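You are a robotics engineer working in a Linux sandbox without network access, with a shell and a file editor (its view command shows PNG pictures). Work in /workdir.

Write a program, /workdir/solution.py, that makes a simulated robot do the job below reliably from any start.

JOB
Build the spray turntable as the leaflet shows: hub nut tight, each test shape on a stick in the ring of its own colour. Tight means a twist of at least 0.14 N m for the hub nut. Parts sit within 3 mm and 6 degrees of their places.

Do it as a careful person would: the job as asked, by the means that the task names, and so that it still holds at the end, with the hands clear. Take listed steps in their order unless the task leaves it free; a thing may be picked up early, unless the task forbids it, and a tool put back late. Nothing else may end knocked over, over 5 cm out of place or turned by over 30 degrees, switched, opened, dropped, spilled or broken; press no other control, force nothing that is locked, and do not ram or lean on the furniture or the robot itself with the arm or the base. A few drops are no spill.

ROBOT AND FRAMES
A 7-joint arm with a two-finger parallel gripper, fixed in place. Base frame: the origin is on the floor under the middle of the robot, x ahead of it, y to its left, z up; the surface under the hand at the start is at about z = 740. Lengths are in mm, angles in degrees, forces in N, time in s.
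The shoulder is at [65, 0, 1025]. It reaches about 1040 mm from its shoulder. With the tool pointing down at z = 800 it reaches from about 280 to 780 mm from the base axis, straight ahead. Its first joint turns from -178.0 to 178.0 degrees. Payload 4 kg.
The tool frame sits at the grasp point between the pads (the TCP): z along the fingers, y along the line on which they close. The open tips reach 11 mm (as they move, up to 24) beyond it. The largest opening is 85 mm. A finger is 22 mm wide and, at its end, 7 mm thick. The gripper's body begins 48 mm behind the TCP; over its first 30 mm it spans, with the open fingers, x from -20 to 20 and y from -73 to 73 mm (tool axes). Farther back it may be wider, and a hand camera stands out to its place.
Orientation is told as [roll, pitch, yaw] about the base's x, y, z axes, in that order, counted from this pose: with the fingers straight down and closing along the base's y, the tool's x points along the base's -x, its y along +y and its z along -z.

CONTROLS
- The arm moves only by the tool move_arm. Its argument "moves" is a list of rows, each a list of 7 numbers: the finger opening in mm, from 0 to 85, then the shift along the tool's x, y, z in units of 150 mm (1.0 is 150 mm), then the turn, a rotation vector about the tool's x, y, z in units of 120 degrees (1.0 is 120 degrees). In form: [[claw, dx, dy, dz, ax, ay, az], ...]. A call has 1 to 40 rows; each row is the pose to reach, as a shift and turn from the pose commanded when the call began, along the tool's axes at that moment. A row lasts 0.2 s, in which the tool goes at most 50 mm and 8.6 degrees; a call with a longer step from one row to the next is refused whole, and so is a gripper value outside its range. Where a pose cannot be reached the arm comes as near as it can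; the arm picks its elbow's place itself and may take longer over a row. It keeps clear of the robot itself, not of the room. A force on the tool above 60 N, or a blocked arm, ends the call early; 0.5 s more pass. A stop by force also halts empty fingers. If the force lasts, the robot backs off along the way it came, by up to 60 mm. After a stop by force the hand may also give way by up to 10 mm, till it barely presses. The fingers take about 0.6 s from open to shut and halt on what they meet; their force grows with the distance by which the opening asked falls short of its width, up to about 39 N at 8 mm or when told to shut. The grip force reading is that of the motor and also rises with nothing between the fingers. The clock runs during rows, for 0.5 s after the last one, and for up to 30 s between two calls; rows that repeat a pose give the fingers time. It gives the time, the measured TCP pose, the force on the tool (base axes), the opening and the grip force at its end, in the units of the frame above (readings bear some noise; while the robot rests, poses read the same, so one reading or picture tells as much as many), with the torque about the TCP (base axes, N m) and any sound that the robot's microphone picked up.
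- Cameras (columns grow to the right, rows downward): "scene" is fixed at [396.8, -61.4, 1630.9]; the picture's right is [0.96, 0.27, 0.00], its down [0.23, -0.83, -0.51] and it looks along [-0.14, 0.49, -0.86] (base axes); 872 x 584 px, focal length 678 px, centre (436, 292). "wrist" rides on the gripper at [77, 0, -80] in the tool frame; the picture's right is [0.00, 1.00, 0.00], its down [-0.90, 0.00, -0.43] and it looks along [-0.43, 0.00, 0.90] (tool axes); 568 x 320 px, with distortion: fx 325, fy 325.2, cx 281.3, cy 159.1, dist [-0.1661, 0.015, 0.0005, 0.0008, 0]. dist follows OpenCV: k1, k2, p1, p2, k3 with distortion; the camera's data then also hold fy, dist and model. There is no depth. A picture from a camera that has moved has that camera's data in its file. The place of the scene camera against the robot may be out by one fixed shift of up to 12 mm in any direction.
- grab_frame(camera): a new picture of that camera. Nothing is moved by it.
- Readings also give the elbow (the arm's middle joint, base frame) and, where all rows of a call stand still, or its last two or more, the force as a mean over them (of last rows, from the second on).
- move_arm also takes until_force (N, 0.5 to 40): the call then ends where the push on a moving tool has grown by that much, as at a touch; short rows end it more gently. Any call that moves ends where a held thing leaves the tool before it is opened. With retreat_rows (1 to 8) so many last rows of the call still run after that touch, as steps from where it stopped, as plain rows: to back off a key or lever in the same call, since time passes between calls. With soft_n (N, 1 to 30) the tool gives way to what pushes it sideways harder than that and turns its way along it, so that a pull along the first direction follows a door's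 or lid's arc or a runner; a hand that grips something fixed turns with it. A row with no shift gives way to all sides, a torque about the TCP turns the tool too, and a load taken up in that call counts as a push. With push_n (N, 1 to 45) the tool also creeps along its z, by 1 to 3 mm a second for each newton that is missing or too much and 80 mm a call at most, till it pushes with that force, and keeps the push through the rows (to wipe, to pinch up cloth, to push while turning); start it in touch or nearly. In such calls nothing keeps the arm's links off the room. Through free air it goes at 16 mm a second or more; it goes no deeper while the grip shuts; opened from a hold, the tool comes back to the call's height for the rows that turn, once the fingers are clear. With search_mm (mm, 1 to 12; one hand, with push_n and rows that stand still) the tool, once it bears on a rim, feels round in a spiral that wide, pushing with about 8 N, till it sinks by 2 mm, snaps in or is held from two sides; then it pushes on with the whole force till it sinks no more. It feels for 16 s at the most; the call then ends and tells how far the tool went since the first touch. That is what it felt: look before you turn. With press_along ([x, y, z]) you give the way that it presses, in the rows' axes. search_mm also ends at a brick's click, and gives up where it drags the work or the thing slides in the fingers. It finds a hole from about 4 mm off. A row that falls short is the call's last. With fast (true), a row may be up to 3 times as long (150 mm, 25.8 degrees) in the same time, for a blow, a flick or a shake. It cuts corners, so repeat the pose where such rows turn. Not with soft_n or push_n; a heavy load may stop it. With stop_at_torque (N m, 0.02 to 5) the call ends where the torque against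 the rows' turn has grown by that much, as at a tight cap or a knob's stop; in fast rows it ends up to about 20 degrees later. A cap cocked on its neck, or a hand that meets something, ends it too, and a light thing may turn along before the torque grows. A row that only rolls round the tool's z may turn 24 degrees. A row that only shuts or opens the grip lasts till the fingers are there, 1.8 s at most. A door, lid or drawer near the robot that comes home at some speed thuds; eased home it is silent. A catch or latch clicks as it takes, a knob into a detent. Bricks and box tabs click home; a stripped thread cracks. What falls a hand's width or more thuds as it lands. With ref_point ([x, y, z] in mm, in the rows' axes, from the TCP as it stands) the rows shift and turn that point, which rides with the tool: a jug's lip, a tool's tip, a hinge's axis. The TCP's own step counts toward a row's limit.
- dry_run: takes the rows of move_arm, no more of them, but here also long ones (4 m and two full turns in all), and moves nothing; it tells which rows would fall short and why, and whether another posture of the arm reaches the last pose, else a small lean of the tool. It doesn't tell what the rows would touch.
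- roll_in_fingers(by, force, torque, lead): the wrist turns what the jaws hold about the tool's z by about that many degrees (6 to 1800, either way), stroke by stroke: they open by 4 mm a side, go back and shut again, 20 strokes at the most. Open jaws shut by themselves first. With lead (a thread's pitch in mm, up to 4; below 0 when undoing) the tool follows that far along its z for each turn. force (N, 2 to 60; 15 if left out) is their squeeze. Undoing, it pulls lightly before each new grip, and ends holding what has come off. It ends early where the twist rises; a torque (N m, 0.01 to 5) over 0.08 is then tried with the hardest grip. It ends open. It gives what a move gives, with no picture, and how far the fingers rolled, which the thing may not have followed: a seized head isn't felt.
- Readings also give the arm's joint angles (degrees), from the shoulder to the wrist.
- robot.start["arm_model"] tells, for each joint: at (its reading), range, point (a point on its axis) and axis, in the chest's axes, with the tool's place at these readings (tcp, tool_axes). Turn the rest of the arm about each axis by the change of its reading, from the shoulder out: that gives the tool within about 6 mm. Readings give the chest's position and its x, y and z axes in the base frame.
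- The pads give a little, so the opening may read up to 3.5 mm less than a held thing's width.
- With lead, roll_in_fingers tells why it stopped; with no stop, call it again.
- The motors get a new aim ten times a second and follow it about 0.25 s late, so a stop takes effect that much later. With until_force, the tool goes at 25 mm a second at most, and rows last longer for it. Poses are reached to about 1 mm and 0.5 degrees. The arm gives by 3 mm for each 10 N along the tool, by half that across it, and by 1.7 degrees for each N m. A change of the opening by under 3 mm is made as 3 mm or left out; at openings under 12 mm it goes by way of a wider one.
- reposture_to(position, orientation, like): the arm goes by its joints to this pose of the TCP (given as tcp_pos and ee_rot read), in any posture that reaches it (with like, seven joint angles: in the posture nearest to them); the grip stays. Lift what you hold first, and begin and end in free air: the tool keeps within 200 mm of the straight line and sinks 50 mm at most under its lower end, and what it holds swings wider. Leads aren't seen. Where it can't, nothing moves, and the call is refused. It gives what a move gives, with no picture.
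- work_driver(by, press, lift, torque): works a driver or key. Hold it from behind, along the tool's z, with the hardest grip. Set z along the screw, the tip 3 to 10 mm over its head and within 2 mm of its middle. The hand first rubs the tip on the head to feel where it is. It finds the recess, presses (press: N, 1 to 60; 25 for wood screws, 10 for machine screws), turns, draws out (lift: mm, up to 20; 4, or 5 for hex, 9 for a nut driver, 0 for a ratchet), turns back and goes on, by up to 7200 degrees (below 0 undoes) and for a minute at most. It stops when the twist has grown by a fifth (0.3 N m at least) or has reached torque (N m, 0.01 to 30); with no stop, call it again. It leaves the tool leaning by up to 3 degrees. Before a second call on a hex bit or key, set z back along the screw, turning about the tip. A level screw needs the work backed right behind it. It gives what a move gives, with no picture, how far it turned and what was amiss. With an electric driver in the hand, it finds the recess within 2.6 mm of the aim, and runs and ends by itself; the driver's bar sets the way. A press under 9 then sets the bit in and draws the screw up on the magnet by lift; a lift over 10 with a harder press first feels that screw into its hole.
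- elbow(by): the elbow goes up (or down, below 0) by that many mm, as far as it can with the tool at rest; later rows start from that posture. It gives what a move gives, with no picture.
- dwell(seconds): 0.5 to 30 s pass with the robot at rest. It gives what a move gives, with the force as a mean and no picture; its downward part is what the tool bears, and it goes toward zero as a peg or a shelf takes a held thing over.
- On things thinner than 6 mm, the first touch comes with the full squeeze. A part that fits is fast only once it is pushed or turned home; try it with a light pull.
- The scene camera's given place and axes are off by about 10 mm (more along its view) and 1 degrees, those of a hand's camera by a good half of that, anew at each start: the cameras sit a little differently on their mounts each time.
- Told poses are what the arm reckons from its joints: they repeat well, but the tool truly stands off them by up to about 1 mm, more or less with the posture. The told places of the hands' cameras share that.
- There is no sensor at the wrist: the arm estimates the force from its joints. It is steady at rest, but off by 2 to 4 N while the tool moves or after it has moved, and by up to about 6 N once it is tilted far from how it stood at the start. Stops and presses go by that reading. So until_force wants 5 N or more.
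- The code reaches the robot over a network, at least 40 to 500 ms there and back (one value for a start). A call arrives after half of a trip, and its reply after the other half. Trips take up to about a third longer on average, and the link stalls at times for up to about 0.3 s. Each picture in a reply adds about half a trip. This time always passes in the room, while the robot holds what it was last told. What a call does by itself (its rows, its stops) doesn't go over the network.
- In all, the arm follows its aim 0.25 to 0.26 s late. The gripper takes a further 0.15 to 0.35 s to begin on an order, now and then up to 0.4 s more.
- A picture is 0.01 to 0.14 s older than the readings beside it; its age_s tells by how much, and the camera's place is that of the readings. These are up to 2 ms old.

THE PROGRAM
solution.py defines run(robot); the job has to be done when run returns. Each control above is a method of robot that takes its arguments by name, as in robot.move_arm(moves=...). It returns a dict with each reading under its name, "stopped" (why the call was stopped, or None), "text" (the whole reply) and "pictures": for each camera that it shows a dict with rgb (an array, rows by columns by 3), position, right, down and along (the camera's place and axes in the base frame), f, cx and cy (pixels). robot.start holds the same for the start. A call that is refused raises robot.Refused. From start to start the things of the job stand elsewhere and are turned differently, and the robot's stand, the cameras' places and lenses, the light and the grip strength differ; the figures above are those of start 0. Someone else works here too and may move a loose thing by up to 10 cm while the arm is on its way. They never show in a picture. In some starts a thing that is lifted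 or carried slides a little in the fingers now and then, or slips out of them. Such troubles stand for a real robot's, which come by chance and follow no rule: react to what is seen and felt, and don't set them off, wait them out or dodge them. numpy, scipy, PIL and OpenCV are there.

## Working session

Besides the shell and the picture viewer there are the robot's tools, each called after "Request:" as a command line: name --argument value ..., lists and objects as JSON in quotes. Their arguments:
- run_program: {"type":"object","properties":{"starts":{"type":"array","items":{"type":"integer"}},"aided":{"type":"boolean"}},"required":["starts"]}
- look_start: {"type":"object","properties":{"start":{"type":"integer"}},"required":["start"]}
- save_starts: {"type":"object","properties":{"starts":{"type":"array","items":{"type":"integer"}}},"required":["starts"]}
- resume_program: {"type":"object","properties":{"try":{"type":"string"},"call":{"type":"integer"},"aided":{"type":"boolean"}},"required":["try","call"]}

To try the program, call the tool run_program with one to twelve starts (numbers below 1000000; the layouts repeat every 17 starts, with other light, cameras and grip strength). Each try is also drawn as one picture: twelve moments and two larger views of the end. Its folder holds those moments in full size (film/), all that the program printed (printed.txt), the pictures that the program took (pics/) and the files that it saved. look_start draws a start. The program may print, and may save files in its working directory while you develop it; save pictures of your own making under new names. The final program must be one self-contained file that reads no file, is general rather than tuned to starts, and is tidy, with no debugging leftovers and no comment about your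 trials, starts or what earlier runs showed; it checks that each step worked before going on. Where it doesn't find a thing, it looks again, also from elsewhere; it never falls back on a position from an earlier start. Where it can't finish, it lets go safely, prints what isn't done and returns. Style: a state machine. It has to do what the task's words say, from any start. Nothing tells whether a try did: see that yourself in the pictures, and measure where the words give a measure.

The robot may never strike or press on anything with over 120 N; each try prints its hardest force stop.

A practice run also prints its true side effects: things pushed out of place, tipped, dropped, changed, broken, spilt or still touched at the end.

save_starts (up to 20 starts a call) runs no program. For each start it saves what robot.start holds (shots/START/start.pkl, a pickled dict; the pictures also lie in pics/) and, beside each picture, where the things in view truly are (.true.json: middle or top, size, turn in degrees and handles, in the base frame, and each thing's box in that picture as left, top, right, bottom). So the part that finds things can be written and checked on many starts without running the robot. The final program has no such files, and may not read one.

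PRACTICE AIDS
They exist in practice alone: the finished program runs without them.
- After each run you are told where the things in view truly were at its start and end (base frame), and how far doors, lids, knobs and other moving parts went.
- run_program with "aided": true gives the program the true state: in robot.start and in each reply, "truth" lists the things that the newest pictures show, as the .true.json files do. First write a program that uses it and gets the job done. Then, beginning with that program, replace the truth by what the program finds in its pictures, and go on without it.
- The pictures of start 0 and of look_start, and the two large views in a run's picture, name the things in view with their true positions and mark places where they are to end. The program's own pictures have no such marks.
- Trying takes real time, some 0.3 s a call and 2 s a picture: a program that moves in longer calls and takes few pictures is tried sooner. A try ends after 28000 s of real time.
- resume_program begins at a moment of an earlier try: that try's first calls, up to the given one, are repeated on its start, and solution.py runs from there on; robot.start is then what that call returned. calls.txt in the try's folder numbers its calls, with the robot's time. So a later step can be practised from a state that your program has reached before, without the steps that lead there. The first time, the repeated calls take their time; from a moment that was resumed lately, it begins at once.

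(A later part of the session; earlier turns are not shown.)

```bash
cd /workdir && cat src/g_cell.py && cat src/e_world.py
```

```text
# ---------------------------------------------------------------- the workplace

@dataclass(eq=False)
class Part:
    name: str
    kind: Kind
    colour: str = None
    pose: np.ndarray = None
    moved: bool = False
    done: bool = False
    tries: int = 0
    asides: int = 0
    failed: list = field(default_factory=list)
    misses: list = field(default_factory=list)

    def solids(self):
        return [] if self.pose is None else [put(self.pose, solid) for solid in self.kind.solids]

    def middle(self):
        return put(self.pose, self.kind.middle)

    def lowest(self):
        return put(self.pose, self.kind.points)[:, 2].min()

    def misses_at(self, pose):
        """How often a close look has failed to bear the part out at this place."""
        return sum(norm(put(pose, self.kind.middle) - place) < 15 for place in self.misses)


SEAT_HEIGHTS = {BEARING: 17.0, PLATTER: 29.0, WASHER: 66.5, NUT: 70.0}
HOLE_DEPTH, SHAPE_ON_STICK = 11.3, 66.6


class Workplace:
    """What is known of the things on the table, and the arm's ways of looking and moving among them."""

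    def __init__(self, robot):
        self.robot, self.arm = robot, Arm(robot)
        self.scene, self.wrist = Camera("scene"), Camera("wrist")
        self.foot = Part("foot", FOOT)
        self.bearing, self.platter = Part("thrust bearing", BEARING), Part("platter", PLATTER)
        self.washer, self.nut = Part("washer", WASHER), Part("hub nut", NUT)
        self.sticks = {colour: Part(f"stick for the {colour} ring", STICK, colour) for colour in RINGS}
        self.shapes = {colour: Part(f"{colour} shape", SHAPES[colour], colour) for colour in RINGS}
        self.parts = [self.bearing, self.platter, self.washer, self.nut, *self.sticks.values(), *self.shapes.values()]
        self.board = self.leaflet = self.clutter = None
        self.load = self.held = None

    def due(self):
        return next((part for part in self.parts if not part.done), None)

    def seat(self, part):
        """Where a part belongs, given where its carrier stands now."""
        if part.kind in SEAT_HEIGHTS:
            return shift(spot(self.foot.pose) + SEAT_HEIGHTS[part.kind] * Z)
        ring = RINGS[part.colour]
        hole = self.platter.pose @ shift(ring - HOLE_DEPTH * Z)
        return hole if part.kind is STICK else hole @ shift(SHAPE_ON_STICK * Z) @ turn((bearing_of(ring) + 90) * Z)

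    def overhang(self, colour):
        """How far a shape's centre of mass stands beside the foot of its stick, as the platter is never quite level."""
        return flat(put(self.seat(self.shapes[colour]), SHAPE_MASS_CENTRE) - spot(self.seat(self.sticks[colour])))

    def on_carrier(self, part):
        return self.platter.pose is not None and self.is_at(part, self.seat(part), 22, 25)

    def on_platter(self, part):
        return self.platter.done and part.lowest() > self.platter.pose[2, 3]

    def guesses(self, part):
        """Other poses that a part may have, near where it is thought to be."""
        if not self.on_carrier(part):
            place = shift(part.middle()) @ turn(bearing_of(part.pose[:2, 2 * part.kind.round]) * Z)
            end_over_end = part.pose @ turn_about(part.kind.solids[0][:, 2].max() / 2 * Z, 180 * X)
            return [end_over_end] + resting_poses(part.kind, place, TABLE + 3 if part.lowest() < BOARD_TOP + 15 else part.lowest())
        seat = self.seat(part)
        pivot = spot(self.seat(self.sticks[part.colour]) if part.colour else seat)
        return [seat, shift(8 * Z) @ seat] + [turn_about(pivot, lean) @ seat for lean in circle(9, count=6)]

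    def settle_pose(self, part):
        """Lets a part's measured pose rest on the surface that it is nearly on."""
        ground = shift((TABLE if part.lowest() < TABLE + 3 else BOARD_TOP) * Z)
        part.pose = settled(part.kind, part.pose, self.platter.pose @ shift(14 * Z) if self.on_platter(part) else ground)

    def escape(self, part):
        """The shift that takes a part out from under the platter's rim."""
        if not self.platter.done or self.on_platter(part):
            return 0 * Z
        return max(0.0, 104 - self.distance_from_spindle(part)) * unit(flat(part.middle() - spot(self.foot.pose))) + 1.5 * Z

    def distance_from_spindle(self, part):
        return norm(flat(put(part.pose, part.kind.bulk) - spot(self.foot.pose))).min()

    def carrier(self):
        return self.platter if self.platter.done else self.foot

    def carry_along(self, before):
        """Lets the seated parts follow their carrier, which was in the pose before."""
        carrier = self.carrier()
        for part in self.parts:
            if part.done and part is not carrier:
                part.pose = carrier.pose @ inv(before) @ part.pose
        self.foot.pose = moved_to(self.foot.pose, flat(carrier.middle()) + self.foot.pose[2, 3] * Z)

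    def measure_carrier(self, views):
        before = self.carrier().pose
        seen = self.measure(self.carrier(), views, freedom=(4, 4, 1, 1, 1, 8) if self.platter.done else (5, 5, 0, 0, 0, 0))
        self.carry_along(before)
        return seen

    def is_at(self, part, pose, distance, angle):
        off = angle_between(part.pose[:3, 2], pose[:3, 2]) if part.kind.round else norm(turn_of(inv(pose) @ part.pose))
        return norm(part.middle() - put(pose, part.kind.middle)) < distance and off < angle

    def fixed_solids(self):
        leaflet = leaflet_solids(self.board @ shift((0, 185, -6)), 340) if self.leaflet is None else leaflet_solids(self.leaflet, 215)
        return [put(self.board, solid) for solid in BOARD.solids + FIXTURES] + leaflet

    def relief(self, margin, without=None, with_disc=False):
        """All that stands about but the load and one part. The platter's top is drawn with its slope."""
        solids = self.fixed_solids()
        if self.clutter is None:
            return Relief(spot(self.board), solids + [box((-2000, -2000, TABLE), (2000, 2000, TABLE + 88))], margin=margin)
        present = [part for part in self.parts if part not in (without, self.load) and part.pose is not None]
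        solids += [put(self.foot.pose, solid) for solid in FOOT.solids + SPINDLE]
        solids += [solid for part in present for solid in part.solids()[part is self.platter:]]
        tops = [put(self.platter.pose, PLATTER_TOP)] if with_disc or self.platter in present else []
        relief = Relief(spot(self.board), solids, np.vstack([self.clutter] + tops), margin)
        if tops and self.platter.done:
            relief.roof = self.platter.lowest() - 2
            relief.cellar = Relief(spot(self.board), [s for s in solids if s[:, 2].min() < relief.roof], self.clutter, margin)
        return relief

    def moving_points(self):
        hand = hand_points(self.arm.width)
        return hand if self.load is None else np.vstack([hand, put(self.held, self.load.kind.bulk)])

    def go(self, choices, clearance=0.0):
        """Moves to the first of the poses that has a safe way to it, and returns it; None if there is none."""
        points, tight, wide = self.moving_points(), self.relief(3), self.relief(12)
        free = (pose for pose in choices if reachable(pose) and (not clearance or wide.gap(put(pose, points)) > clearance))
        for pose in islice(free, 12):
            for _ in range(2):
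                self.arm.sort_joints()
                way = route(self.arm.aim, pose, points, tight, wide)
                if way is None:
                    break
                if self.arm.follow(way):
                    return pose
                require(not self.arm.reply["stopped"], "the arm was stopped on its way")
        return None

    def snap(self, camera=None):
        camera = camera or self.wrist
        reply = self.robot.grab_frame(camera=camera.name)
        view = View(camera, reply["pictures"][camera.name], self.arm.tool, self.arm.width)
        dev_view(view, reply)  #DEV
        return view

    def look_down(self, u, v, distance=390):
        """A view from high above a place on the board, or none if the arm cannot get there."""
        target, yaw = put(self.board, np.array([u, v, 0.0])), bearing_of(self.board[:2, 1]) - 180
        poses = (view_pose(target, heading(bearing_of(target - SHOULDER) + aside, -lean), distance, yaw)
                 for lean, aside in product(sorted(range(-36, 49, 6), key=abs), (0, 45, 90)))
        return [] if self.go(poses, 20) is None else [self.snap()]

    def look_under(self, azimuth):
        """A slanting view under the platter's rim, or none if the arm cannot get there."""
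        target = spot(self.foot.pose)
        out = bearing_of(target - SHOULDER)
        poses = [view_pose(target, heading(out + azimuth + aside, lean), 360, out - 180 + turned)
                 for lean, aside, turned in product((50, 40), (0, 20, -20), (0, 45, -45, 90, -90))]
        return [] if self.go(poses, 20) is None else [self.snap()]

    def look_round(self, target, distance=190, part=None):
        """Close views of a place, from directions as different as the arm's reach and a free sight of the part allow."""
        yaw = bearing_of(target - SHOULDER) - 180
        poses = [view_pose(target, heading(azimuth, lean), distance + more, yaw + turned) for more, azimuth, lean, turned
                 in product((0, 50), range(0, 360, 30), (20, 38, 52), (0, 45, -45, 90, -90))]
        views, others, points = [], self.relief(0, part), (target + 100 * Z)[None]
        if part:
            points = put(part.pose, np.vstack(np.linspace(part.kind.points[::len(part.kind.points) // 14], part.kind.middle, 4)))

        def cost(tool):
            way = spot(tool @ WRIST_CAMERA) - target
            novelty = min([55] + [angle_between(way, spot(view.pose) - target) for view in views])
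            rays = points + np.linspace(0.05, 0.6, 23)[:, None, None] * way
            hidden = (others.under(np.vstack(rays)).reshape(rays.shape[:2]) > rays[..., 2]).any(0).mean()
            travel, slant = norm(turn_of(inv(self.arm.aim) @ tool)), ramp(angle_between(way, Z), 40, 50)
            return 0.5 * strain(tool) + 0.4 * norm(way) + 0.03 * travel + 25 * slant + 120 * hidden - novelty

        while len(views) < 3 and self.go(sorted(poses, key=cost), 12) is not None:
            views.append(self.snap())
        require(len(views) > 1, "the camera cannot get near")
        return views

    def mask(self, views, part, level=None):
        """Hides the other parts that may stand in front of this one."""
        level = max(part.lowest() + 1, part.middle()[2] - 10) if level is None else level
        solids = [solid for other in self.parts if other is not part for solid in other.solids() if solid[:, 2].mean() > level]
        for view in views:
            view.hide(solids)

    def measure(self, part, views, starts=(), freedom=(6, 6, 6, 10, 10, 10)):
        """Updates a part's pose if every view that has it in sight shows it near where it was, and tells whether they do.
        Less is asked where it has been sighted again and again."""
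        self.mask(views, part)
        pose = best_fit(part.kind, views, [part.pose, *starts], freedom)
        scores = [agreement(part.kind, [view], pose) for view in views if len(Match(view, pose, part.kind, 3.0).weights) > 18]
        dev_measure(self, part, views, pose, scores)  #DEV
        patience = 0.05 * min(part.misses_at(pose), 2)
        if len(scores) < 2 or min(scores) < 0.38 - patience or np.mean(scores) < 0.55 - patience:
            return False
        part.pose = pose
        return True

    def free_spot(self, part):
        """A clear place on the board where the hand can work easily."""
        places = level_grid(self.board, 70 - BOARD_HALF, BOARD_HALF - 50, BOARD_TOP, 10).reshape(-1, 3)
        places = places[norm(places - spot(self.foot.pose)) > 135 + part.kind.radius]
        places = places[np.argsort(np.abs(norm((places - SHOULDER)[:, :2]) - 470) + 0.3 * norm(places - spot(self.foot.pose)))]
        for room in (50, 30, 12):
            clear = self.relief(part.kind.radius + room, part).under(places) < BOARD_TOP + 2
            if clear.any():
                return places[clear][0]
        raise Trouble("there is no room on the board")


# ---------------------------------------------------------------- room to move

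class Relief:
    """The height of everything round a centre, from convex solids and single points, grown sideways by a margin.
    Below the level roof, a second relief, the cellar, holds instead."""
    SIZE = 1100
    roof, cellar = -np.inf, None

    def __init__(self, centre, solids, points=np.zeros((0, 3)), margin=0.0):
        self.corner = centre[:2] - self.SIZE * CELL / 2
        heights = np.full((self.SIZE, self.SIZE), TABLE, np.float32)
        heights[self.cells(points)] = points[:, 2]
        heights = cv2.dilate(heights, np.ones((3, 3)))
        drawn = np.full_like(heights, TABLE)
        for solid in sorted(solids, key=lambda s: s[:, 2].max()):
            hull = cv2.convexHull(np.int32(np.round(16 * (solid[:, :2] - self.corner) / CELL)))
            cv2.fillConvexPoly(drawn, hull, float(solid[:, 2].max()), shift=4)
        self.heights = cv2.dilate(np.maximum(heights, drawn), np.uint8(np.abs(offsets(margin, CELL)) <= margin))

    def cells(self, points):
        return tuple(np.clip(np.round((points[:, :2] - self.corner) / CELL).astype(int), 0, self.SIZE - 1).T[::-1])

    def under(self, points):
        heights = self.heights[self.cells(points)]
        return np.where(points[:, 2] < self.roof, self.cellar.under(points), heights) if self.cellar else heights

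    def gap(self, points):
        """The least height of the points above what is under them."""
        return (points[:, 2] - self.under(points)).min()


def view_pose(target, direction, distance, yaw):
    """The tool pose that puts the wrist camera at a distance and direction from a target, looking at it."""
    T = turn(yaw * Z) @ DOWN
    T = swing((T @ WRIST_CAMERA)[:3, 2], -direction) @ T
    return shift(target + distance * direction - spot(T @ WRIST_CAMERA)) @ T


def heading(azimuth, lean):
    return (turn(azimuth * Z) @ turn(lean * Y))[:3, 2]


HEIGHTS = (830, 860, 880, 897, 912, 930, 950, 980, 1060)


def route(start, end, points, tight, wide):
    """Poses that lead from start to end within reach: clear of the tight relief near the ends, else well above the wide one."""
    def clear(T):
        near = min(norm((spot(T) - spot(stop))[:2]) for stop in (start, end)) < 40
        return wide.gap(put(T, points)) > 15 or (near and tight.gap(put(T, points)) > least)

    def free(*stops):
        return all((reachable(T) or norm(wrist_of(T) - wrist_of(start)) < leeway) and clear(T)
                   for leg in pairwise(stops) for T in between(*leg, 15, straight=False))

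    def above(stop):
        return [stop] + [raised(stop, z) for z in HEIGHTS if z > stop[2, 3] and free(stop, raised(stop, z))]

    least = min(4.0, *(tight.gap(put(T, points)) - 0.5 for T in (start, end)))
    leeway = 0 if reachable(start) else 100
    midway = home(bearing_of(spot(start) + spot(end) - 2 * SHOULDER), 1030)
    pairs = sorted(product(above(start), above(end)), key=lambda pair: sorted((T[2, 3] for T in pair), reverse=True))
    for via, (up, down) in product(([], [midway]), pairs):
        if free(up, *via, down):
            return [T for leg in pairwise([start, up, *via, down, end]) for T in between(*leg, straight=False) + [leg[1]]]
    return None


# ---------------------------------------------------------------- choosing a grasp

STANDOFF = 45.0
PLAY = 12.0
YAWS = [turn(yaw * Z) for yaw in range(0, 360, 15)]


@dataclass
class Plan:
    """How a part is to be held (its pose in the tool's frame) and where it is to go."""
    grip: Grip
    held: np.ndarray
    goal: np.ndarray


def backed(tool, distance=STANDOFF):
    return tool @ shift(-distance * Z)


def strain(tool):
    """How awkward a pose is: its lean, and a little for its yaw away from the wrist's middle."""
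    lean, yaw = lean_and_yaw(tool)
    return norm(lean) + 0.05 * abs(wrap(yaw - bearing_of(wrist_of(tool) - SHOULDER) + 180))


def covered(grip, held):
    x, _, z = put(held, grip.contact).T
    tip = tip_reach(grip.width)
    inside = (np.abs(x) < 11 - grip.bite) & (z < tip - grip.bite) & (z > tip - 35)
    return inside.mean() >= grip.share and abs(put(held, grip.hold)[1]) < 1.5


def pinches(kind, pose):
    """Roughly level grips on a part as it lies, between extreme points that face each other well enough not to slip."""
    for axis in unit(np.vstack([circle(1, slope) for slope in (0, -0.18, 0.18, -0.36, 0.36)])) @ pose[:3, :3]:
        ends = kind.points[np.argsort(kind.points @ axis)[[0, -1]]]
        skew = angle_between(ends[1] - ends[0], axis)
        if skew < 22:
            yield Grip((ends[1] - ends[0]) @ axis, ends.mean(0), ends, 1.0, [axis], penalty=30 + 3 * skew, bite=3.5)


def grasps(kind, pose, seating, failed):
    """The grips and tool poses that could take a part, each with a cost; those like the failed ones cost more."""
    if kind.round and tilt_of(pose) > 3:
        pose = pose @ turn((bearing_of(pose[2, :2])) * Z)
    for grip in kind.grips + ([] if seating or kind.round else list(pinches(kind, pose))):
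        for axis, tilt in product(grip.axes, range(-180, 180, 5)):
            side = turn((bearing_of(axis) - 90) * Z) @ turn((90 - angle_between(axis, Z)) * X)
            tool = pose @ shift(grip.hold) @ side @ turn(tilt * Y) @ DOWN
            if (not seating or abs(tilt) <= grip.seating_tilt) and tool[2, 2] < -0.3 and abs(tool[2, 1]) < 0.45:
                depth = max(8, put(inv(tool) @ pose, grip.contact)[:, 2].max() + 5 if len(grip.contact) == 2 else 0)
                tool = tool @ shift((depth - tip_reach(grip.width)) * Z)
                likeness = sum(np.exp(-(norm(turn_of(inv(tool) @ T)) / 25) ** 2) for T in failed)
                yield strain(tool) + grip.penalty + 30 * likeness, grip, tool


def plan_move(kind, pose, choices, goals, escape, rise, here, there):
    """A plan that takes a part with one of the grasps, by way of the escape, to one of the goals, or None.
    The hand stays clear of the reliefs here and there, and leans as little as it can at both ends."""
    def effort(choice):
        cost, _, tool = choice
        leans = np.degrees(np.arccos(np.clip(-np.array([pose[2, :3], *ups]) @ pose[:3, :3].T @ tool[:3, 2], -1, 1)))
        return cost + leans[1:].min() + (leans[0] ** 2 + leans[1:].min() ** 2) / 90

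    def lifted(tool, relief):
        return shift(max(0.0, grip.clearance - relief.gap(put(tool, points))) * Z) @ tool

    def workable(tool, relief, *ways):
        poses = [backed(tool, distance) for distance in (0, 15, 30, STANDOFF)] + [shift(way) @ tool for way in ways]
        return all(relief.gap(put(T, points)) > grip.clearance - 0.5 for T in poses) and all(map(reachable, poses))

    ups, away = [goal[2, :3] for goal in goals], (escape, escape + 25 * Z, escape + 50 * Z)
    for _, grip, tool in sorted(choices, key=effort):
        points = hand_points(grip.width, min(grip.width + PLAY, 85))
        tool = lifted(tool, here)
        first = inv(tool) @ pose
        if not (covered(grip, first) and workable(tool, here, *away)):
            continue
        for goal in sorted((goal for goal in goals if reachable(goal @ inv(first))), key=lambda goal: strain(goal @ inv(first))):
            held = inv(lifted(goal @ inv(first), there)) @ goal
            if covered(grip, held) and workable(goal @ inv(held), there, rise * Z) and workable(pose @ inv(held), here, *away):
                return Plan(grip, held, goal)
    return None


def plan_push(points, ground, others, whole):
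    """The tool poses between which the shut fingers push a part, given as points, to clearer ground within easier reach,
    or None. The reliefs show what the part, the moving hand and the arriving hand have to avoid."""
    def snags(way):
        return np.maximum(ground.under(points + way) - points[:, 2] - 2, 0).sum()

    def hardship(way):
        rings = [others.under(middle + way + circle(radius, 100)) for radius in range(25, 90, 10)]
        return 3 * np.clip(np.max(rings, 1) - level, 0, 40).mean() + max(0, norm(flat(middle + way - SHOULDER)) - 650)

    def clear(poses, relief):
        return all(relief.gap(put(T, hand)) > clearance - 0.7 and reachable(T) for T in poses)

    middle, level = (points.min(0) + points.max(0)) / 2, points[:, 2].min()
    hand, clearance = hand_points(0), min(3.0, 0.2 * np.ptp(points[:, 2]))
    leans = np.vstack([0 * Z] + [circle(angle, count=12) for angle in (15, 30, 45)])
    attitudes = [turn(lean) @ yaw @ DOWN @ shift(-tip_reach(0) * Z) for lean in leans for yaw in YAWS[::3]]
    attitudes = [shift((level + clearance - put(T, hand)[:, 2].min()) * Z) @ T for T in attitudes]
    for way in sorted(np.vstack([circle(length, count=24) for length in (25, 45, 70)]), key=hardship):
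        if max(map(snags, np.linspace(0.1 * way, way, 10))) > snags(0 * way):
            continue
        back = ((middle - points) @ unit(way)).max()
        for attitude, gap in product(attitudes, (14, 20)):
            start = shift(flat(middle) - (back + gap) * unit(way)) @ attitude
            end = shift(way + (gap - 11) * unit(way)) @ start
            if (clear((backed(start, distance) for distance in (0, 15, 30, STANDOFF)), whole)
                    and clear(between(start, end, 8) + [backed(end, 20), backed(end)], others)):
                return start, end
    return None
```

```bash
cd /workdir && sed -n 1,250p src/h_job.py
```

```text
# ---------------------------------------------------------------- the job

TWIST, PITCH = 0.26, 1.25


class Job(Workplace):
    """The state machine. Each state is a method that returns the next state; Trouble leads to recover."""
    MOST_TRIES = 16
    SURVEY = [(u, 100) for u in (-390, -130, 130, 390)] + [(u, -70) for u in (390, 130, -130, -390)]

    def __init__(self, robot):
        super().__init__(robot)
        self.part = self.plan = self.views = None
        self.errands = []
        self.in_turn = self.seating = self.nut_tight = False
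        self.surveys = self.troubles = 0

    def run(self):
        state = self.orient
        state = dev_resume(self, state)  #DEV
        while state:
            dev_state(self, state)  #DEV
            try:
                state = state()
            except (Trouble, self.robot.Refused) as trouble:
                print(f"{self.part.name if self.part else 'Start'}: {trouble}")
                dev_log('TROUBLE', trouble)  #DEV
                self.troubles += 1
                state = None if state == self.finish else self.recover if self.troubles < 30 else self.finish
        missing = [part.name for part in self.parts if not part.done]
        print("Not done: " + ", ".join(missing) if missing else "The turntable is built.")

    # ---- finding things

    def orient(self):
        """Finds the board with the scene camera, moving the arm aside if it is in the way."""
        view = self.snap(self.scene)
        remove_cast(view)
        foot = find_foot(view)
        if foot is None:
            aside = turn((40 if bearing_of(spot(self.arm.aim)) < 60 else -70) * Z) @ raised(self.arm.aim, 1100)
            self.arm.follow(between(self.arm.aim, raised(self.arm.aim, 1100)) + between(raised(self.arm.aim, 1100), aside))
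            raise Trouble("the foot is not in sight")
        self.board = board_frame([view], foot)
        return self.survey

    def survey(self):
        """Views the foot from all sides and the table from above; these views also calibrate the wrist camera."""
        views = self.look_down(*((0, 0), (-60, 30), (60, -30))[self.troubles % 3], 400)
        require(views, "the camera cannot get over the foot")
        learn_colours(views[0], self.board)
        foot = find_foot(views[0])
        require(foot is not None, "the wrist camera does not see the foot")
        self.board = moved_to(self.board, foot) @ shift(-10 * Y)
        out = bearing_of(foot - SHOULDER)
        for azimuth, lean, distance in ((0, 25, 300), (80, 25, 230), (80, -10, 280), (-80, -10, 280), (-80, 25, 230)):
            poses = [view_pose(foot + 8 * Z, heading(out + azimuth, lean - less), distance, out + azimuth - 180) for less in (0, 10, 20)]
            if self.go(poses, 10) is not None:
                views.append(self.snap())
        above = [view for place in self.SURVEY for view in self.look_down(*place)]
        self.foot.pose = calibrate(views + views_on(above, foot, 6), shift(foot))
        for view in views + above:
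            view.refresh()
        self.board = fit(BOARD, above, board_frame(above, spot(self.foot.pose)), (10, 10, 0, 0, 0, 4), (15, 8, 4, 3))
        require(min(agreement(FOOT, views, self.foot.pose), agreement(BOARD, above, self.board)) > 0.55, "the views do not agree")
        self.leaflet = find_leaflet(above, self.board)
        self.take_stock(above + views[:1])
        return self.choose

    def take_stock(self, views):
        """Looks for every part that is not yet in its place, and for what else stands about."""
        loose = [part for part in dict.fromkeys([self.platter] + self.parts) if not part.done]
        holes = [self.board @ hole for hole in RACK_HOLES]
        for part in loose:
            part.pose = None
        for part in reversed(loose):
            if part.kind is STICK:
                self.find_in_rack(part, views, holes)
        for part in loose:
            if part.pose is None:
                self.find(part, views)
        for view in views:
            view.hide([])
        self.clutter = find_clutter(views, self.board, self.fixed_solids() + [s for part in self.parts for s in part.solids()])
        dev_stock(self, views)  #DEV

    def find_in_rack(self, stick, views, holes):
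        """Takes the last of the holes that shows a stick, so that a stray one is left for the next step."""
        self.mask(views, stick, TABLE)
        while holes and stick.pose is None:
            near = views_on(views, spot(holes[-1]) + 40 * Z)
            hole = holes.pop()
            pose = best_fit(STICK, near, [hole] + [hole @ turn(lean) for lean in circle(11, count=8)], (2, 2, 0.5, 3, 3, 0))
            stick.pose = pose if agreement(STICK, near, pose) > 0.55 else None

    def find(self, part, views):
        """Looks for a part on the board and the table and, once it has been moved, on the turntable too."""
        self.mask(views, part, TABLE)
        found = candidates(part.kind, views, self.board, BOARD_TOP)
        if part.moved:
            level = self.platter.pose[2, 3] + 14 if self.platter.done else BOARD_TOP + 12
            self.mask(views, part, level + 5)
            found += candidates(part.kind, views, self.board, level)
            part.pose = self.seat(part)
            found.append(candidate(part.kind, views, self.guesses(part)))
        part.pose = best_of(found, 0.58 - 0.03 * min(part.tries, 4), lambda T: 0.12 * part.misses_at(T))

    def find_carrier(self, views):
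        """Finds the turntable again, in case someone has moved it."""
        carrier, before = self.carrier(), self.carrier().pose
        if carrier is self.platter:
            pose = best_of(candidates(PLATTER, views, self.board, before[2, 3]))
        else:
            places = [moved_to(before, place) for place in map(find_foot, views) if place is not None]
            fits = [fit(FOOT, views_on(views, spot(T)), T, (20, 20, 0, 0, 0, 0), (18, 12, 8, 4, 2)) for T in [before] + places]
            pose = best_of([(agreement(FOOT, views_on(views, spot(T)), T), T) for T in fits])
        if pose is not None:
            carrier.pose = pose
            self.carry_along(before)

    def search(self):
        """Looks over the table again, each time from other places."""
        spread, forward = ((1, 0), (0.8, -55), (1.35, 45))[self.surveys % 3]
        self.surveys += 1
        self.arm.grip(85)
        views = [view for u, v in self.SURVEY for view in self.look_down(spread * u, v + forward)]
        if self.platter.done:
            views += [view for azimuth in (-90, -150, 150, 90) for view in self.look_under(azimuth)]
        require(views, "the camera cannot get over the table")
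        self.board = fit(BOARD, views, self.board, (30, 30, 0, 0, 0, 4), (30, 15, 8, 4, 3))
        self.find_carrier(views)
        for colour in RINGS:
            for part in (self.shapes[colour], self.sticks[colour]):
                if part.done and (part.kind is not STICK or not self.shapes[colour].done):
                    self.mask(views, part)
                    part.done = agreement(part.kind, views_on(views, part.middle()), part.pose) > 0.4
                    dev_log('  still', part.name, agreement(part.kind, views_on(views, part.middle()), part.pose))  #DEV
        self.take_stock(views)
        return self.choose

    def choose(self):
        """Takes up the first step of the leaflet that is not done, after the errands: parts that have to be put aside."""
        if self.due() is None:
            return self.review
        if self.due() is self.platter and not self.errands:
            loose = (part for part in self.parts[2:] if part.pose is not None and part.tries < 3)
            self.errands = [part for part in loose if self.distance_from_spindle(part) < 102]
        self.in_turn = not self.errands
        self.part = self.due() if self.in_turn else self.errands.pop(0)
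        if self.part.tries >= self.MOST_TRIES:
            return self.finish
        self.part.tries += 1
        return self.search if self.part.pose is None else self.examine

    def examine(self):
        """Measures the part from close by, and for a shape the stick that is to carry it."""
        part = self.part
        if self.in_turn and not part.kind.round and not self.on_carrier(part):
            stick = self.sticks[part.colour]
            stick.done = self.measure(stick, self.look_round(stick.middle() + 15 * Z), self.guesses(stick), (3, 3, 0.3, 4, 4, 0))
            if not stick.done:
                return self.search
        self.views = self.look_round(part.middle(), 260 if part is self.platter else 190, part)
        if not self.measure(part, self.views, self.guesses(part), (8, 8, 8, 10, 10, 10)):
            part.misses.append(part.middle())
            return self.search
        self.settle_pose(part)
        part.done = self.in_turn and self.on_carrier(part) and self.is_seated(part)
        return self.choose if part.done else self.plan_step

    # ---- moving a part

    def staging_poses(self, part):
        """Sets of poses on a free spot of the board, the most useful first: upright and facing the robot as it will when
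        seated; just upright; rolled part of the way; lying as now but with its top toward the robot; or just lying as now."""
        def placed(attitudes, drop=0):
            return [rested(part.kind, T, place, BOARD_TOP + drop) for T in attitudes]

        place, seat = self.free_spot(part), self.seat(part)
        facing = turn((bearing_of(seat[:2, 0]) + bearing_of(place - SHOULDER) - bearing_of(spot(seat) - SHOULDER)) * Z)
        yield placed(yaw @ facing for yaw in YAWS[-4:] + YAWS[:5])
        yield placed(YAWS)
        for roll, drop in part.kind.halfway:
            if roll < tilt_of(part.pose) - 25:
                yield placed((yaw @ turn(side * roll * X) for yaw in YAWS for side in (1, -1)), drop)
        inward = turn((bearing_of(SHOULDER - place) + (0, 50, -50)[part.tries % 3] - bearing_of(part.pose[:2, 2])) * Z)
        yield placed(yaw @ inward @ part.pose for yaw in YAWS[-2:] + YAWS[:3])
        yield placed(yaw @ part.pose for yaw in YAWS)

    def plan_step(self):
        """Plans to seat the part or, if no grasp allows that, to put it on the board in a better pose first."""
        part, kind = self.part, self.part.kind
        reliefs = [self.relief(margin, part, kind is PLATTER) for margin in (8, 3)]
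        there = self.relief(3, part)
        seats = [self.seat(part) @ shift(2.5 * Z * (kind is WASHER)) @ yaw for yaw in (YAWS if kind.round else YAWS[:1])]
        for goals in chain([seats] if self.in_turn else [], self.staging_poses(part)):
            self.seating = goals is seats
            choices = list(grasps(kind, part.pose, self.seating, part.failed))
            for here in reliefs:
                self.plan = plan_move(kind, part.pose, choices, goals, self.escape(part), self.rise(), here, there)
                if self.plan:
                    dev_plan(self)  #DEV
                    return self.pick
        require(not self.on_carrier(part), "no grasp reaches it")
        return self.uncover if kind.round and flat(self.escape(part)).any() else self.make_room

    def make_room(self):
        """Has the nearest part that may keep the hand from this one put aside; a seated one only if this lies on the platter."""
        def gap(other):
            return cKDTree(put(other.pose, other.kind.bulk)[:, :2]).query(put(part.pose, part.kind.bulk)[:, :2])[0].min()

        def movable(other):
            on_top = other.colour and not (other.kind is STICK and self.shapes[other.colour].done)
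            return other is not part and other.pose is not None and (not other.done or on_top and self.on_platter(part))

        part = self.part
        near = [other for other in self.parts if movable(other) and gap(other) < 40 and other.asides < 2]
        if not near:
            return self.nudge
        other = min(near, key=lambda other: gap(other) + 20 * other.asides)
        other.asides, other.done = other.asides + 1, False
        self.errands[:0] = [other, part]
        return self.choose

    def uncover(self):
        """Slides the turntable by its hub toward a part under the rim and back again, which leaves the part in the open."""
        arm, pose, relief = self.arm, self.platter.pose, self.relief(1, self.platter, True)
        plan = plan_move(PLATTER, pose, grasps(PLATTER, pose, True, []), [pose], 0 * Z, 12, relief, relief)
        if plan is None:
            return self.make_room
        tool, way = pose @ inv(plan.held), unit(flat(self.escape(self.part)))
        self.hover(tool, plan.grip.width + PLAY)
        self.close_on(tool, plan.grip)
        arm.drag(shift(62 * way) @ tool)
        arm.drag(tool)
        self.open_and_leave()
        return self.search

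    def nudge(self):
        """Pushes a part that no grasp reaches to a better place."""
        part, arm = self.part, self.arm
        push = plan_push(put(part.pose, part.kind.bulk), self.relief(6, part), self.relief(3, part), self.relief(2))
        require(push, "no grasp or push reaches it")
        start, end = push
        self.hover(start, 0)
        require(arm.feel(start, force=12) < 2, "the fingers met something")
        arm.feel(end, force=12)
        way = spot(arm.aim) - spot(start)
```

```bash
cd /workdir && sed -n 251,490p src/h_job.py
```

```text
        dev_log('  push', spot(start), way, lean_and_yaw(start))  #DEV
        arm.line(shift(-5 * unit(way)) @ arm.aim)
        arm.line(backed(arm.aim))
        arm.grip(85)
        part.pose, part.moved = shift(way - 5 * unit(way)) @ part.pose, True
        return self.choose

    def rise(self):
        return 12 + self.part.kind.entry * self.seating

    def hover(self, tool, opening):
        self.arm.grip(opening)
        require(self.go([backed(tool)]) is not None, "there is no way to it")

    def close_on(self, tool, grip):
        require(self.arm.feel(tool, force=12) < 2, "the fingers met something")
        width = self.arm.grip(grip.width - 12)
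        dev_log('  width', width)  #DEV
        require(-4.5 < width - grip.width < 2, "the fingers did not get hold of it")

    def pick(self):
        """Hovers, sees that the part is still there, grips it and lifts it."""
        part, grip, arm = self.part, self.plan.grip, self.arm
        self.hover(part.pose @ inv(self.plan.held), grip.width + PLAY)
        if not self.measure(part, self.views + [self.snap()], freedom=(2, 2, 2, 3, 3, 3)):
            return self.search
        self.settle_pose(part)
        part.moved = True
        self.close_on(part.pose @ inv(self.plan.held), grip)
        self.load, self.held = part, self.centred(inv(arm.tool) @ part.pose)
        if self.seating and self.on_carrier(part) and not part.kind.round:
            return self.straighten
        if self.seating and part is self.nut and self.is_at(part, shift(4 * Z) @ self.seat(part), 6, 6):
            return self.tighten
        free = shift(self.escape(part)) @ arm.aim
        lifted = shift((13 + part.kind.entry if self.on_carrier(part) else 25) * Z) @ free
        require(arm.follow(between(arm.aim, free, 8) + between(free, lifted, 12)), "it could not be lifted")
        return self.carry

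    def centred(self, held):
        """The pose in the hand once the pads have squared and centred the part."""
        across = self.plan.held[1, :3]
        hold = put(held, self.plan.grip.hold)
        return shift(hold * (1, 0, 1)) @ swing(held[:3, :3] @ across, Y) @ shift(-hold) @ held

    def carry(self):
        """Takes the part to just above its goal, and sees that it is still held and that its carrier has not been moved."""
        arm, carrier = self.arm, self.carrier()
        require(self.go([shift(self.rise() * Z) @ self.plan.goal @ inv(self.held)]) is not None, "there is no way to its place")
        require(abs(arm.width - self.plan.grip.width) < 4, "it has left the fingers")
        view, self.part.pose, source = self.snap(), arm.tool @ self.held, self.part.pose
        dev_hand(self, view)  #DEV
        self.mask([view], carrier)
        self.part.pose = source
        in_sight = len(Match(view, carrier.pose, carrier.kind, 3.0).weights) > 30
        dev_log('  carrier %.2f' % agreement(carrier.kind, [view], carrier.pose), len(Match(view, carrier.pose, carrier.kind, 3.0).weights))  #DEV
        require(not (self.seating and in_sight) or agreement(carrier.kind, [view], carrier.pose) > 0.35, "the turntable has moved")
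        return self.insert if self.seating else self.set_down

    def set_down(self):
        self.arm.feel(self.plan.goal @ inv(self.held), 3)
        self.let_go()
        return self.choose

    def insert(self):
        """Lowers the part over or into its carrier; where it meets a rim, it feels round for the hole."""
        part, arm, goal = self.part, self.arm, self.plan.goal
        if not part.kind.round:
            goal = moved_to(goal, put(self.sticks[part.colour].pose, SHAPE_ON_STICK * Z))
        end = goal @ shift((7 if part is self.nut else 1 if part.colour else 0) * Z) @ inv(self.held)
        axis = goal[:3, 2]
        arm.line(shift(axis * (axis @ (spot(arm.aim) - spot(end)))) @ end)
        for offset in np.vstack([0 * Z, circle(1.2, count=6), circle(2.4, count=10)]):
            if offset.any():
                arm.follow([shift(4 * axis) @ arm.aim, shift(offset + (left + 4) * axis) @ end], free=False)
                arm.correct(0 * Z)
            left = arm.feel(shift(offset) @ end, 3)
            dev_log('  insert', offset, 'left %.1f' % left, arm.reply['wrist_force'], spot(arm.tool) - spot(shift(offset) @ end))  #DEV
            if left < min(7, 0.25 * part.kind.entry):
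                return self.after_insert()
        raise Trouble("it does not go in")

    def after_insert(self):
        part = self.part
        if part.kind.round:
            return {NUT: self.tighten, STICK: self.turn_platter}.get(part.kind, self.release)
        tail_downhill = self.overhang(part.colour) @ self.plan.goal[:3, 0] < -3.5
        return self.straighten if tail_downhill else self.balance

    def tighten(self):
        """Screws the nut down a turn at a time, following it with the hand, until the twist has been reached twice."""
        arm, nut = self.arm, self.nut
        place, lowest = spot(arm.aim), spot(self.seat(nut) @ inv(self.held))[2]
        self.load, stops = None, 0
        for _ in range(12):
            arm.take(self.robot.roll_in_fingers(by=360, force=20, torque=TWIST, lead=PITCH))
            dev_log('  roll', arm.reply['stopped'], arm.reply.get('fingers rolled'), spot(arm.tool) - place, arm.width, arm.reply.get('sound'))  #DEV
            stops = stops + 1 if "torque" in (arm.reply["stopped"] or "") else 0
            turns, lost = arm.reply.get("fingers rolled", 0) / 360, arm.width < 20
            arm.restart()
            arm.grip(self.plan.grip.width + 8)
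            if stops == 2 or lost:
                break
            place = flat(place) + max(lowest, place[2] - PITCH * turns) * Z
            arm.line(moved_to(swing(arm.aim[:3, 2], -Z) @ arm.aim, place), free=False)
        self.nut_tight = stops == 2
        nut.pose = self.seat(nut)
        arm.line(backed(arm.aim))
        return self.inspect

    def wanted_yaw(self):
        """The platter's turn as in the leaflet, or the nearest one at which the hand can serve every ring."""
        for extra in sorted(range(-45, 46, 3), key=abs):
            yaw = bearing_of(self.board[:2, 0]) + extra
            rings = [put(shift(spot(self.foot.pose)) @ turn(yaw * Z), ring + 137 * Z) for ring in RINGS.values()]
            if all(reachable(shift(p) @ turn((bearing_of(p - SHOULDER) - 180) * Z) @ DOWN) for p in rings):
                return yaw
        return bearing_of(self.platter.pose[:2, 0])

    def turn_platter(self):
        """With the first stick as a crank, turns the platter to where it is wanted."""
        arm, axis = self.arm, shift(spot(self.foot.pose))
        angle = wrap(self.wanted_yaw() - bearing_of(self.platter.pose[:2, 0]))
        if abs(angle) > 3 and not any(stick.done for stick in self.sticks.values()):
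            stick = spot(arm.aim @ self.held)
            turns = [axis @ turn(a * Z) @ inv(axis) for a in np.linspace(0, angle, int(abs(angle) / 6) + 2)]
            poses = [shift(put(T, stick) - stick + 1.5 * Z) @ arm.aim for T in turns]
            if all(reachable(T) for T in poses):
                require(arm.follow(poses + [shift(-1.5 * Z) @ poses[-1]], free=False), "the platter does not turn")
                self.platter.pose = turns[-1] @ self.platter.pose
        return self.settle

    def settle(self):
        """A stick sits loosely, so it is set against the side of its hole that the shape will overhang."""
        arm, aside = self.arm, 0.35 * self.overhang(self.part.colour)
        arm.follow([shift(k * aside) @ arm.aim for k in (0.5, 1, 1)] + [shift(aside - 1.4 * Z) @ arm.aim], free=False)
        return self.release

    def straighten(self):
        """Rocks a shape past upright, which drives the foot of its stick against the overhung side of the hole."""
        part, arm = self.part, self.arm
        way, end = unit(self.overhang(part.colour)), shift(Z) @ self.plan.goal @ inv(self.held)
        back = turn_about(spot(self.seat(self.sticks[part.colour])), 8.5 * np.cross(way, Z))
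        arm.follow([T for leg in pairwise([arm.aim, end, back @ end, shift(way) @ end]) for T in between(*leg, 1.5)], free=False)
        return self.balance

    def balance(self):
        """A shape is heavier at its tail, so it is set down forward on its pin and nose first."""
        arm = self.arm
        nose, side = self.plan.goal[:3, :2].T
        dipped = shift(1.1 * nose) @ turn_about(put(arm.aim @ self.held, 11.6 * Z), 2.5 * side) @ arm.aim
        arm.follow([shift(-depth * Z) @ dipped for depth in (0, 0.6, 1.6, 2.6, 2.6)], free=False)
        return self.release

    def let_go(self):
        self.load.pose, self.load = self.arm.tool @ self.held, None
        self.open_and_leave()

    def open_and_leave(self):
        """Opens in two steps, so as not to jolt what was held, and draws the hand back."""
        arm, width = self.arm, self.arm.width
        arm.grip(width + 4.5)
        arm.grip(width + PLAY + 2)
        arm.line(backed(arm.aim, 10), 5)
        arm.line(backed(arm.aim, STANDOFF - 10))

    def release(self):
        self.let_go()
        return self.inspect

    # ---- checking

    def is_seated(self, part):
        """Whether a part sits well; the more tries it has cost, the more of the allowed 3 mm and 6 degrees it may use."""
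        if part.kind in (BEARING, WASHER):
            return self.is_at(part, self.seat(part), 2.8, 10)
        patience = min(part.tries, 6) / 6
        return self.is_at(part, self.seat(part), 2.0 + 0.8 * patience, 4.0 + 1.5 * patience) and (part is not self.nut or self.nut_tight)

    def check(self, parts):
        """Measures the carrier and these parts on it, and notes which of them are done. Tells whether all were seen."""
        self.arm.grip(85)
        top = put(self.foot.pose, (90 if not parts[0].kind.round else 20 if parts[0] is self.bearing else 60) * Z)
        views = self.look_round(top, 220 if parts[0] is self.bearing else 250)
        all_seen = parts[0] is self.platter or self.measure_carrier(views)
        for part in parts:
            seen = self.measure(part, views, self.guesses(part))
            part.done = seen and self.is_seated(part)
            all_seen &= seen
            dev_log('  seat', part.name, part.done, part.middle() - put(self.seat(part), part.kind.middle), turn_of(inv(self.seat(part)) @ part.pose))  #DEV
        return all_seen

    def inspect(self):
        """Checks the part just seated; after a shape, the other shapes too."""
        return self.choose if self.check([self.part] + [shape for shape in self.shapes.values() if shape.done]) else self.search

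    def review(self):
        """Sees that the shapes still stand after a while."""
        self.robot.dwell(seconds=20)
        self.check(list(self.shapes.values()))
        return self.finish if all(part.done for part in self.parts) else self.choose

    def recover(self):
        """Frees the hand, putting what it holds back where it came from, and takes stock anew."""
        arm, load, self.load = self.arm, self.load, None
        arm.restart()
        if self.clutter is None:
            return self.orient
        if self.plan and self.part and self.part.pose is not None:
            self.part.failed.append(self.part.pose @ inv(self.plan.held))
        if load and abs(arm.width - self.plan.grip.width) < 4:
            self.load, end = load, load.pose @ inv(self.held)
            over_goal = norm(flat(spot(arm.aim @ self.held) - spot(self.plan.goal))) < 15
            arm.line(shift(max(15, over_goal * ((self.plan.goal @ inv(self.held))[2, 3] + self.rise() - arm.aim[2, 3])) * Z) @ arm.aim)
            if self.go([shift(25 * Z) @ end]) is not None:
                arm.feel(end, 3)
            self.let_go()
        else:
            arm.grip(arm.width + PLAY)
            arm.line(backed(arm.aim, 25))
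        self.plan = None
        return self.search

    def finish(self):
        """Leaves the hand open and well above the work."""
        if self.board is not None:
            self.go([raised(self.arm.aim, z) for z in (1020, 980, 940)])
        self.arm.grip(85)
        return None


def run(robot):
    Job(robot).run()
```

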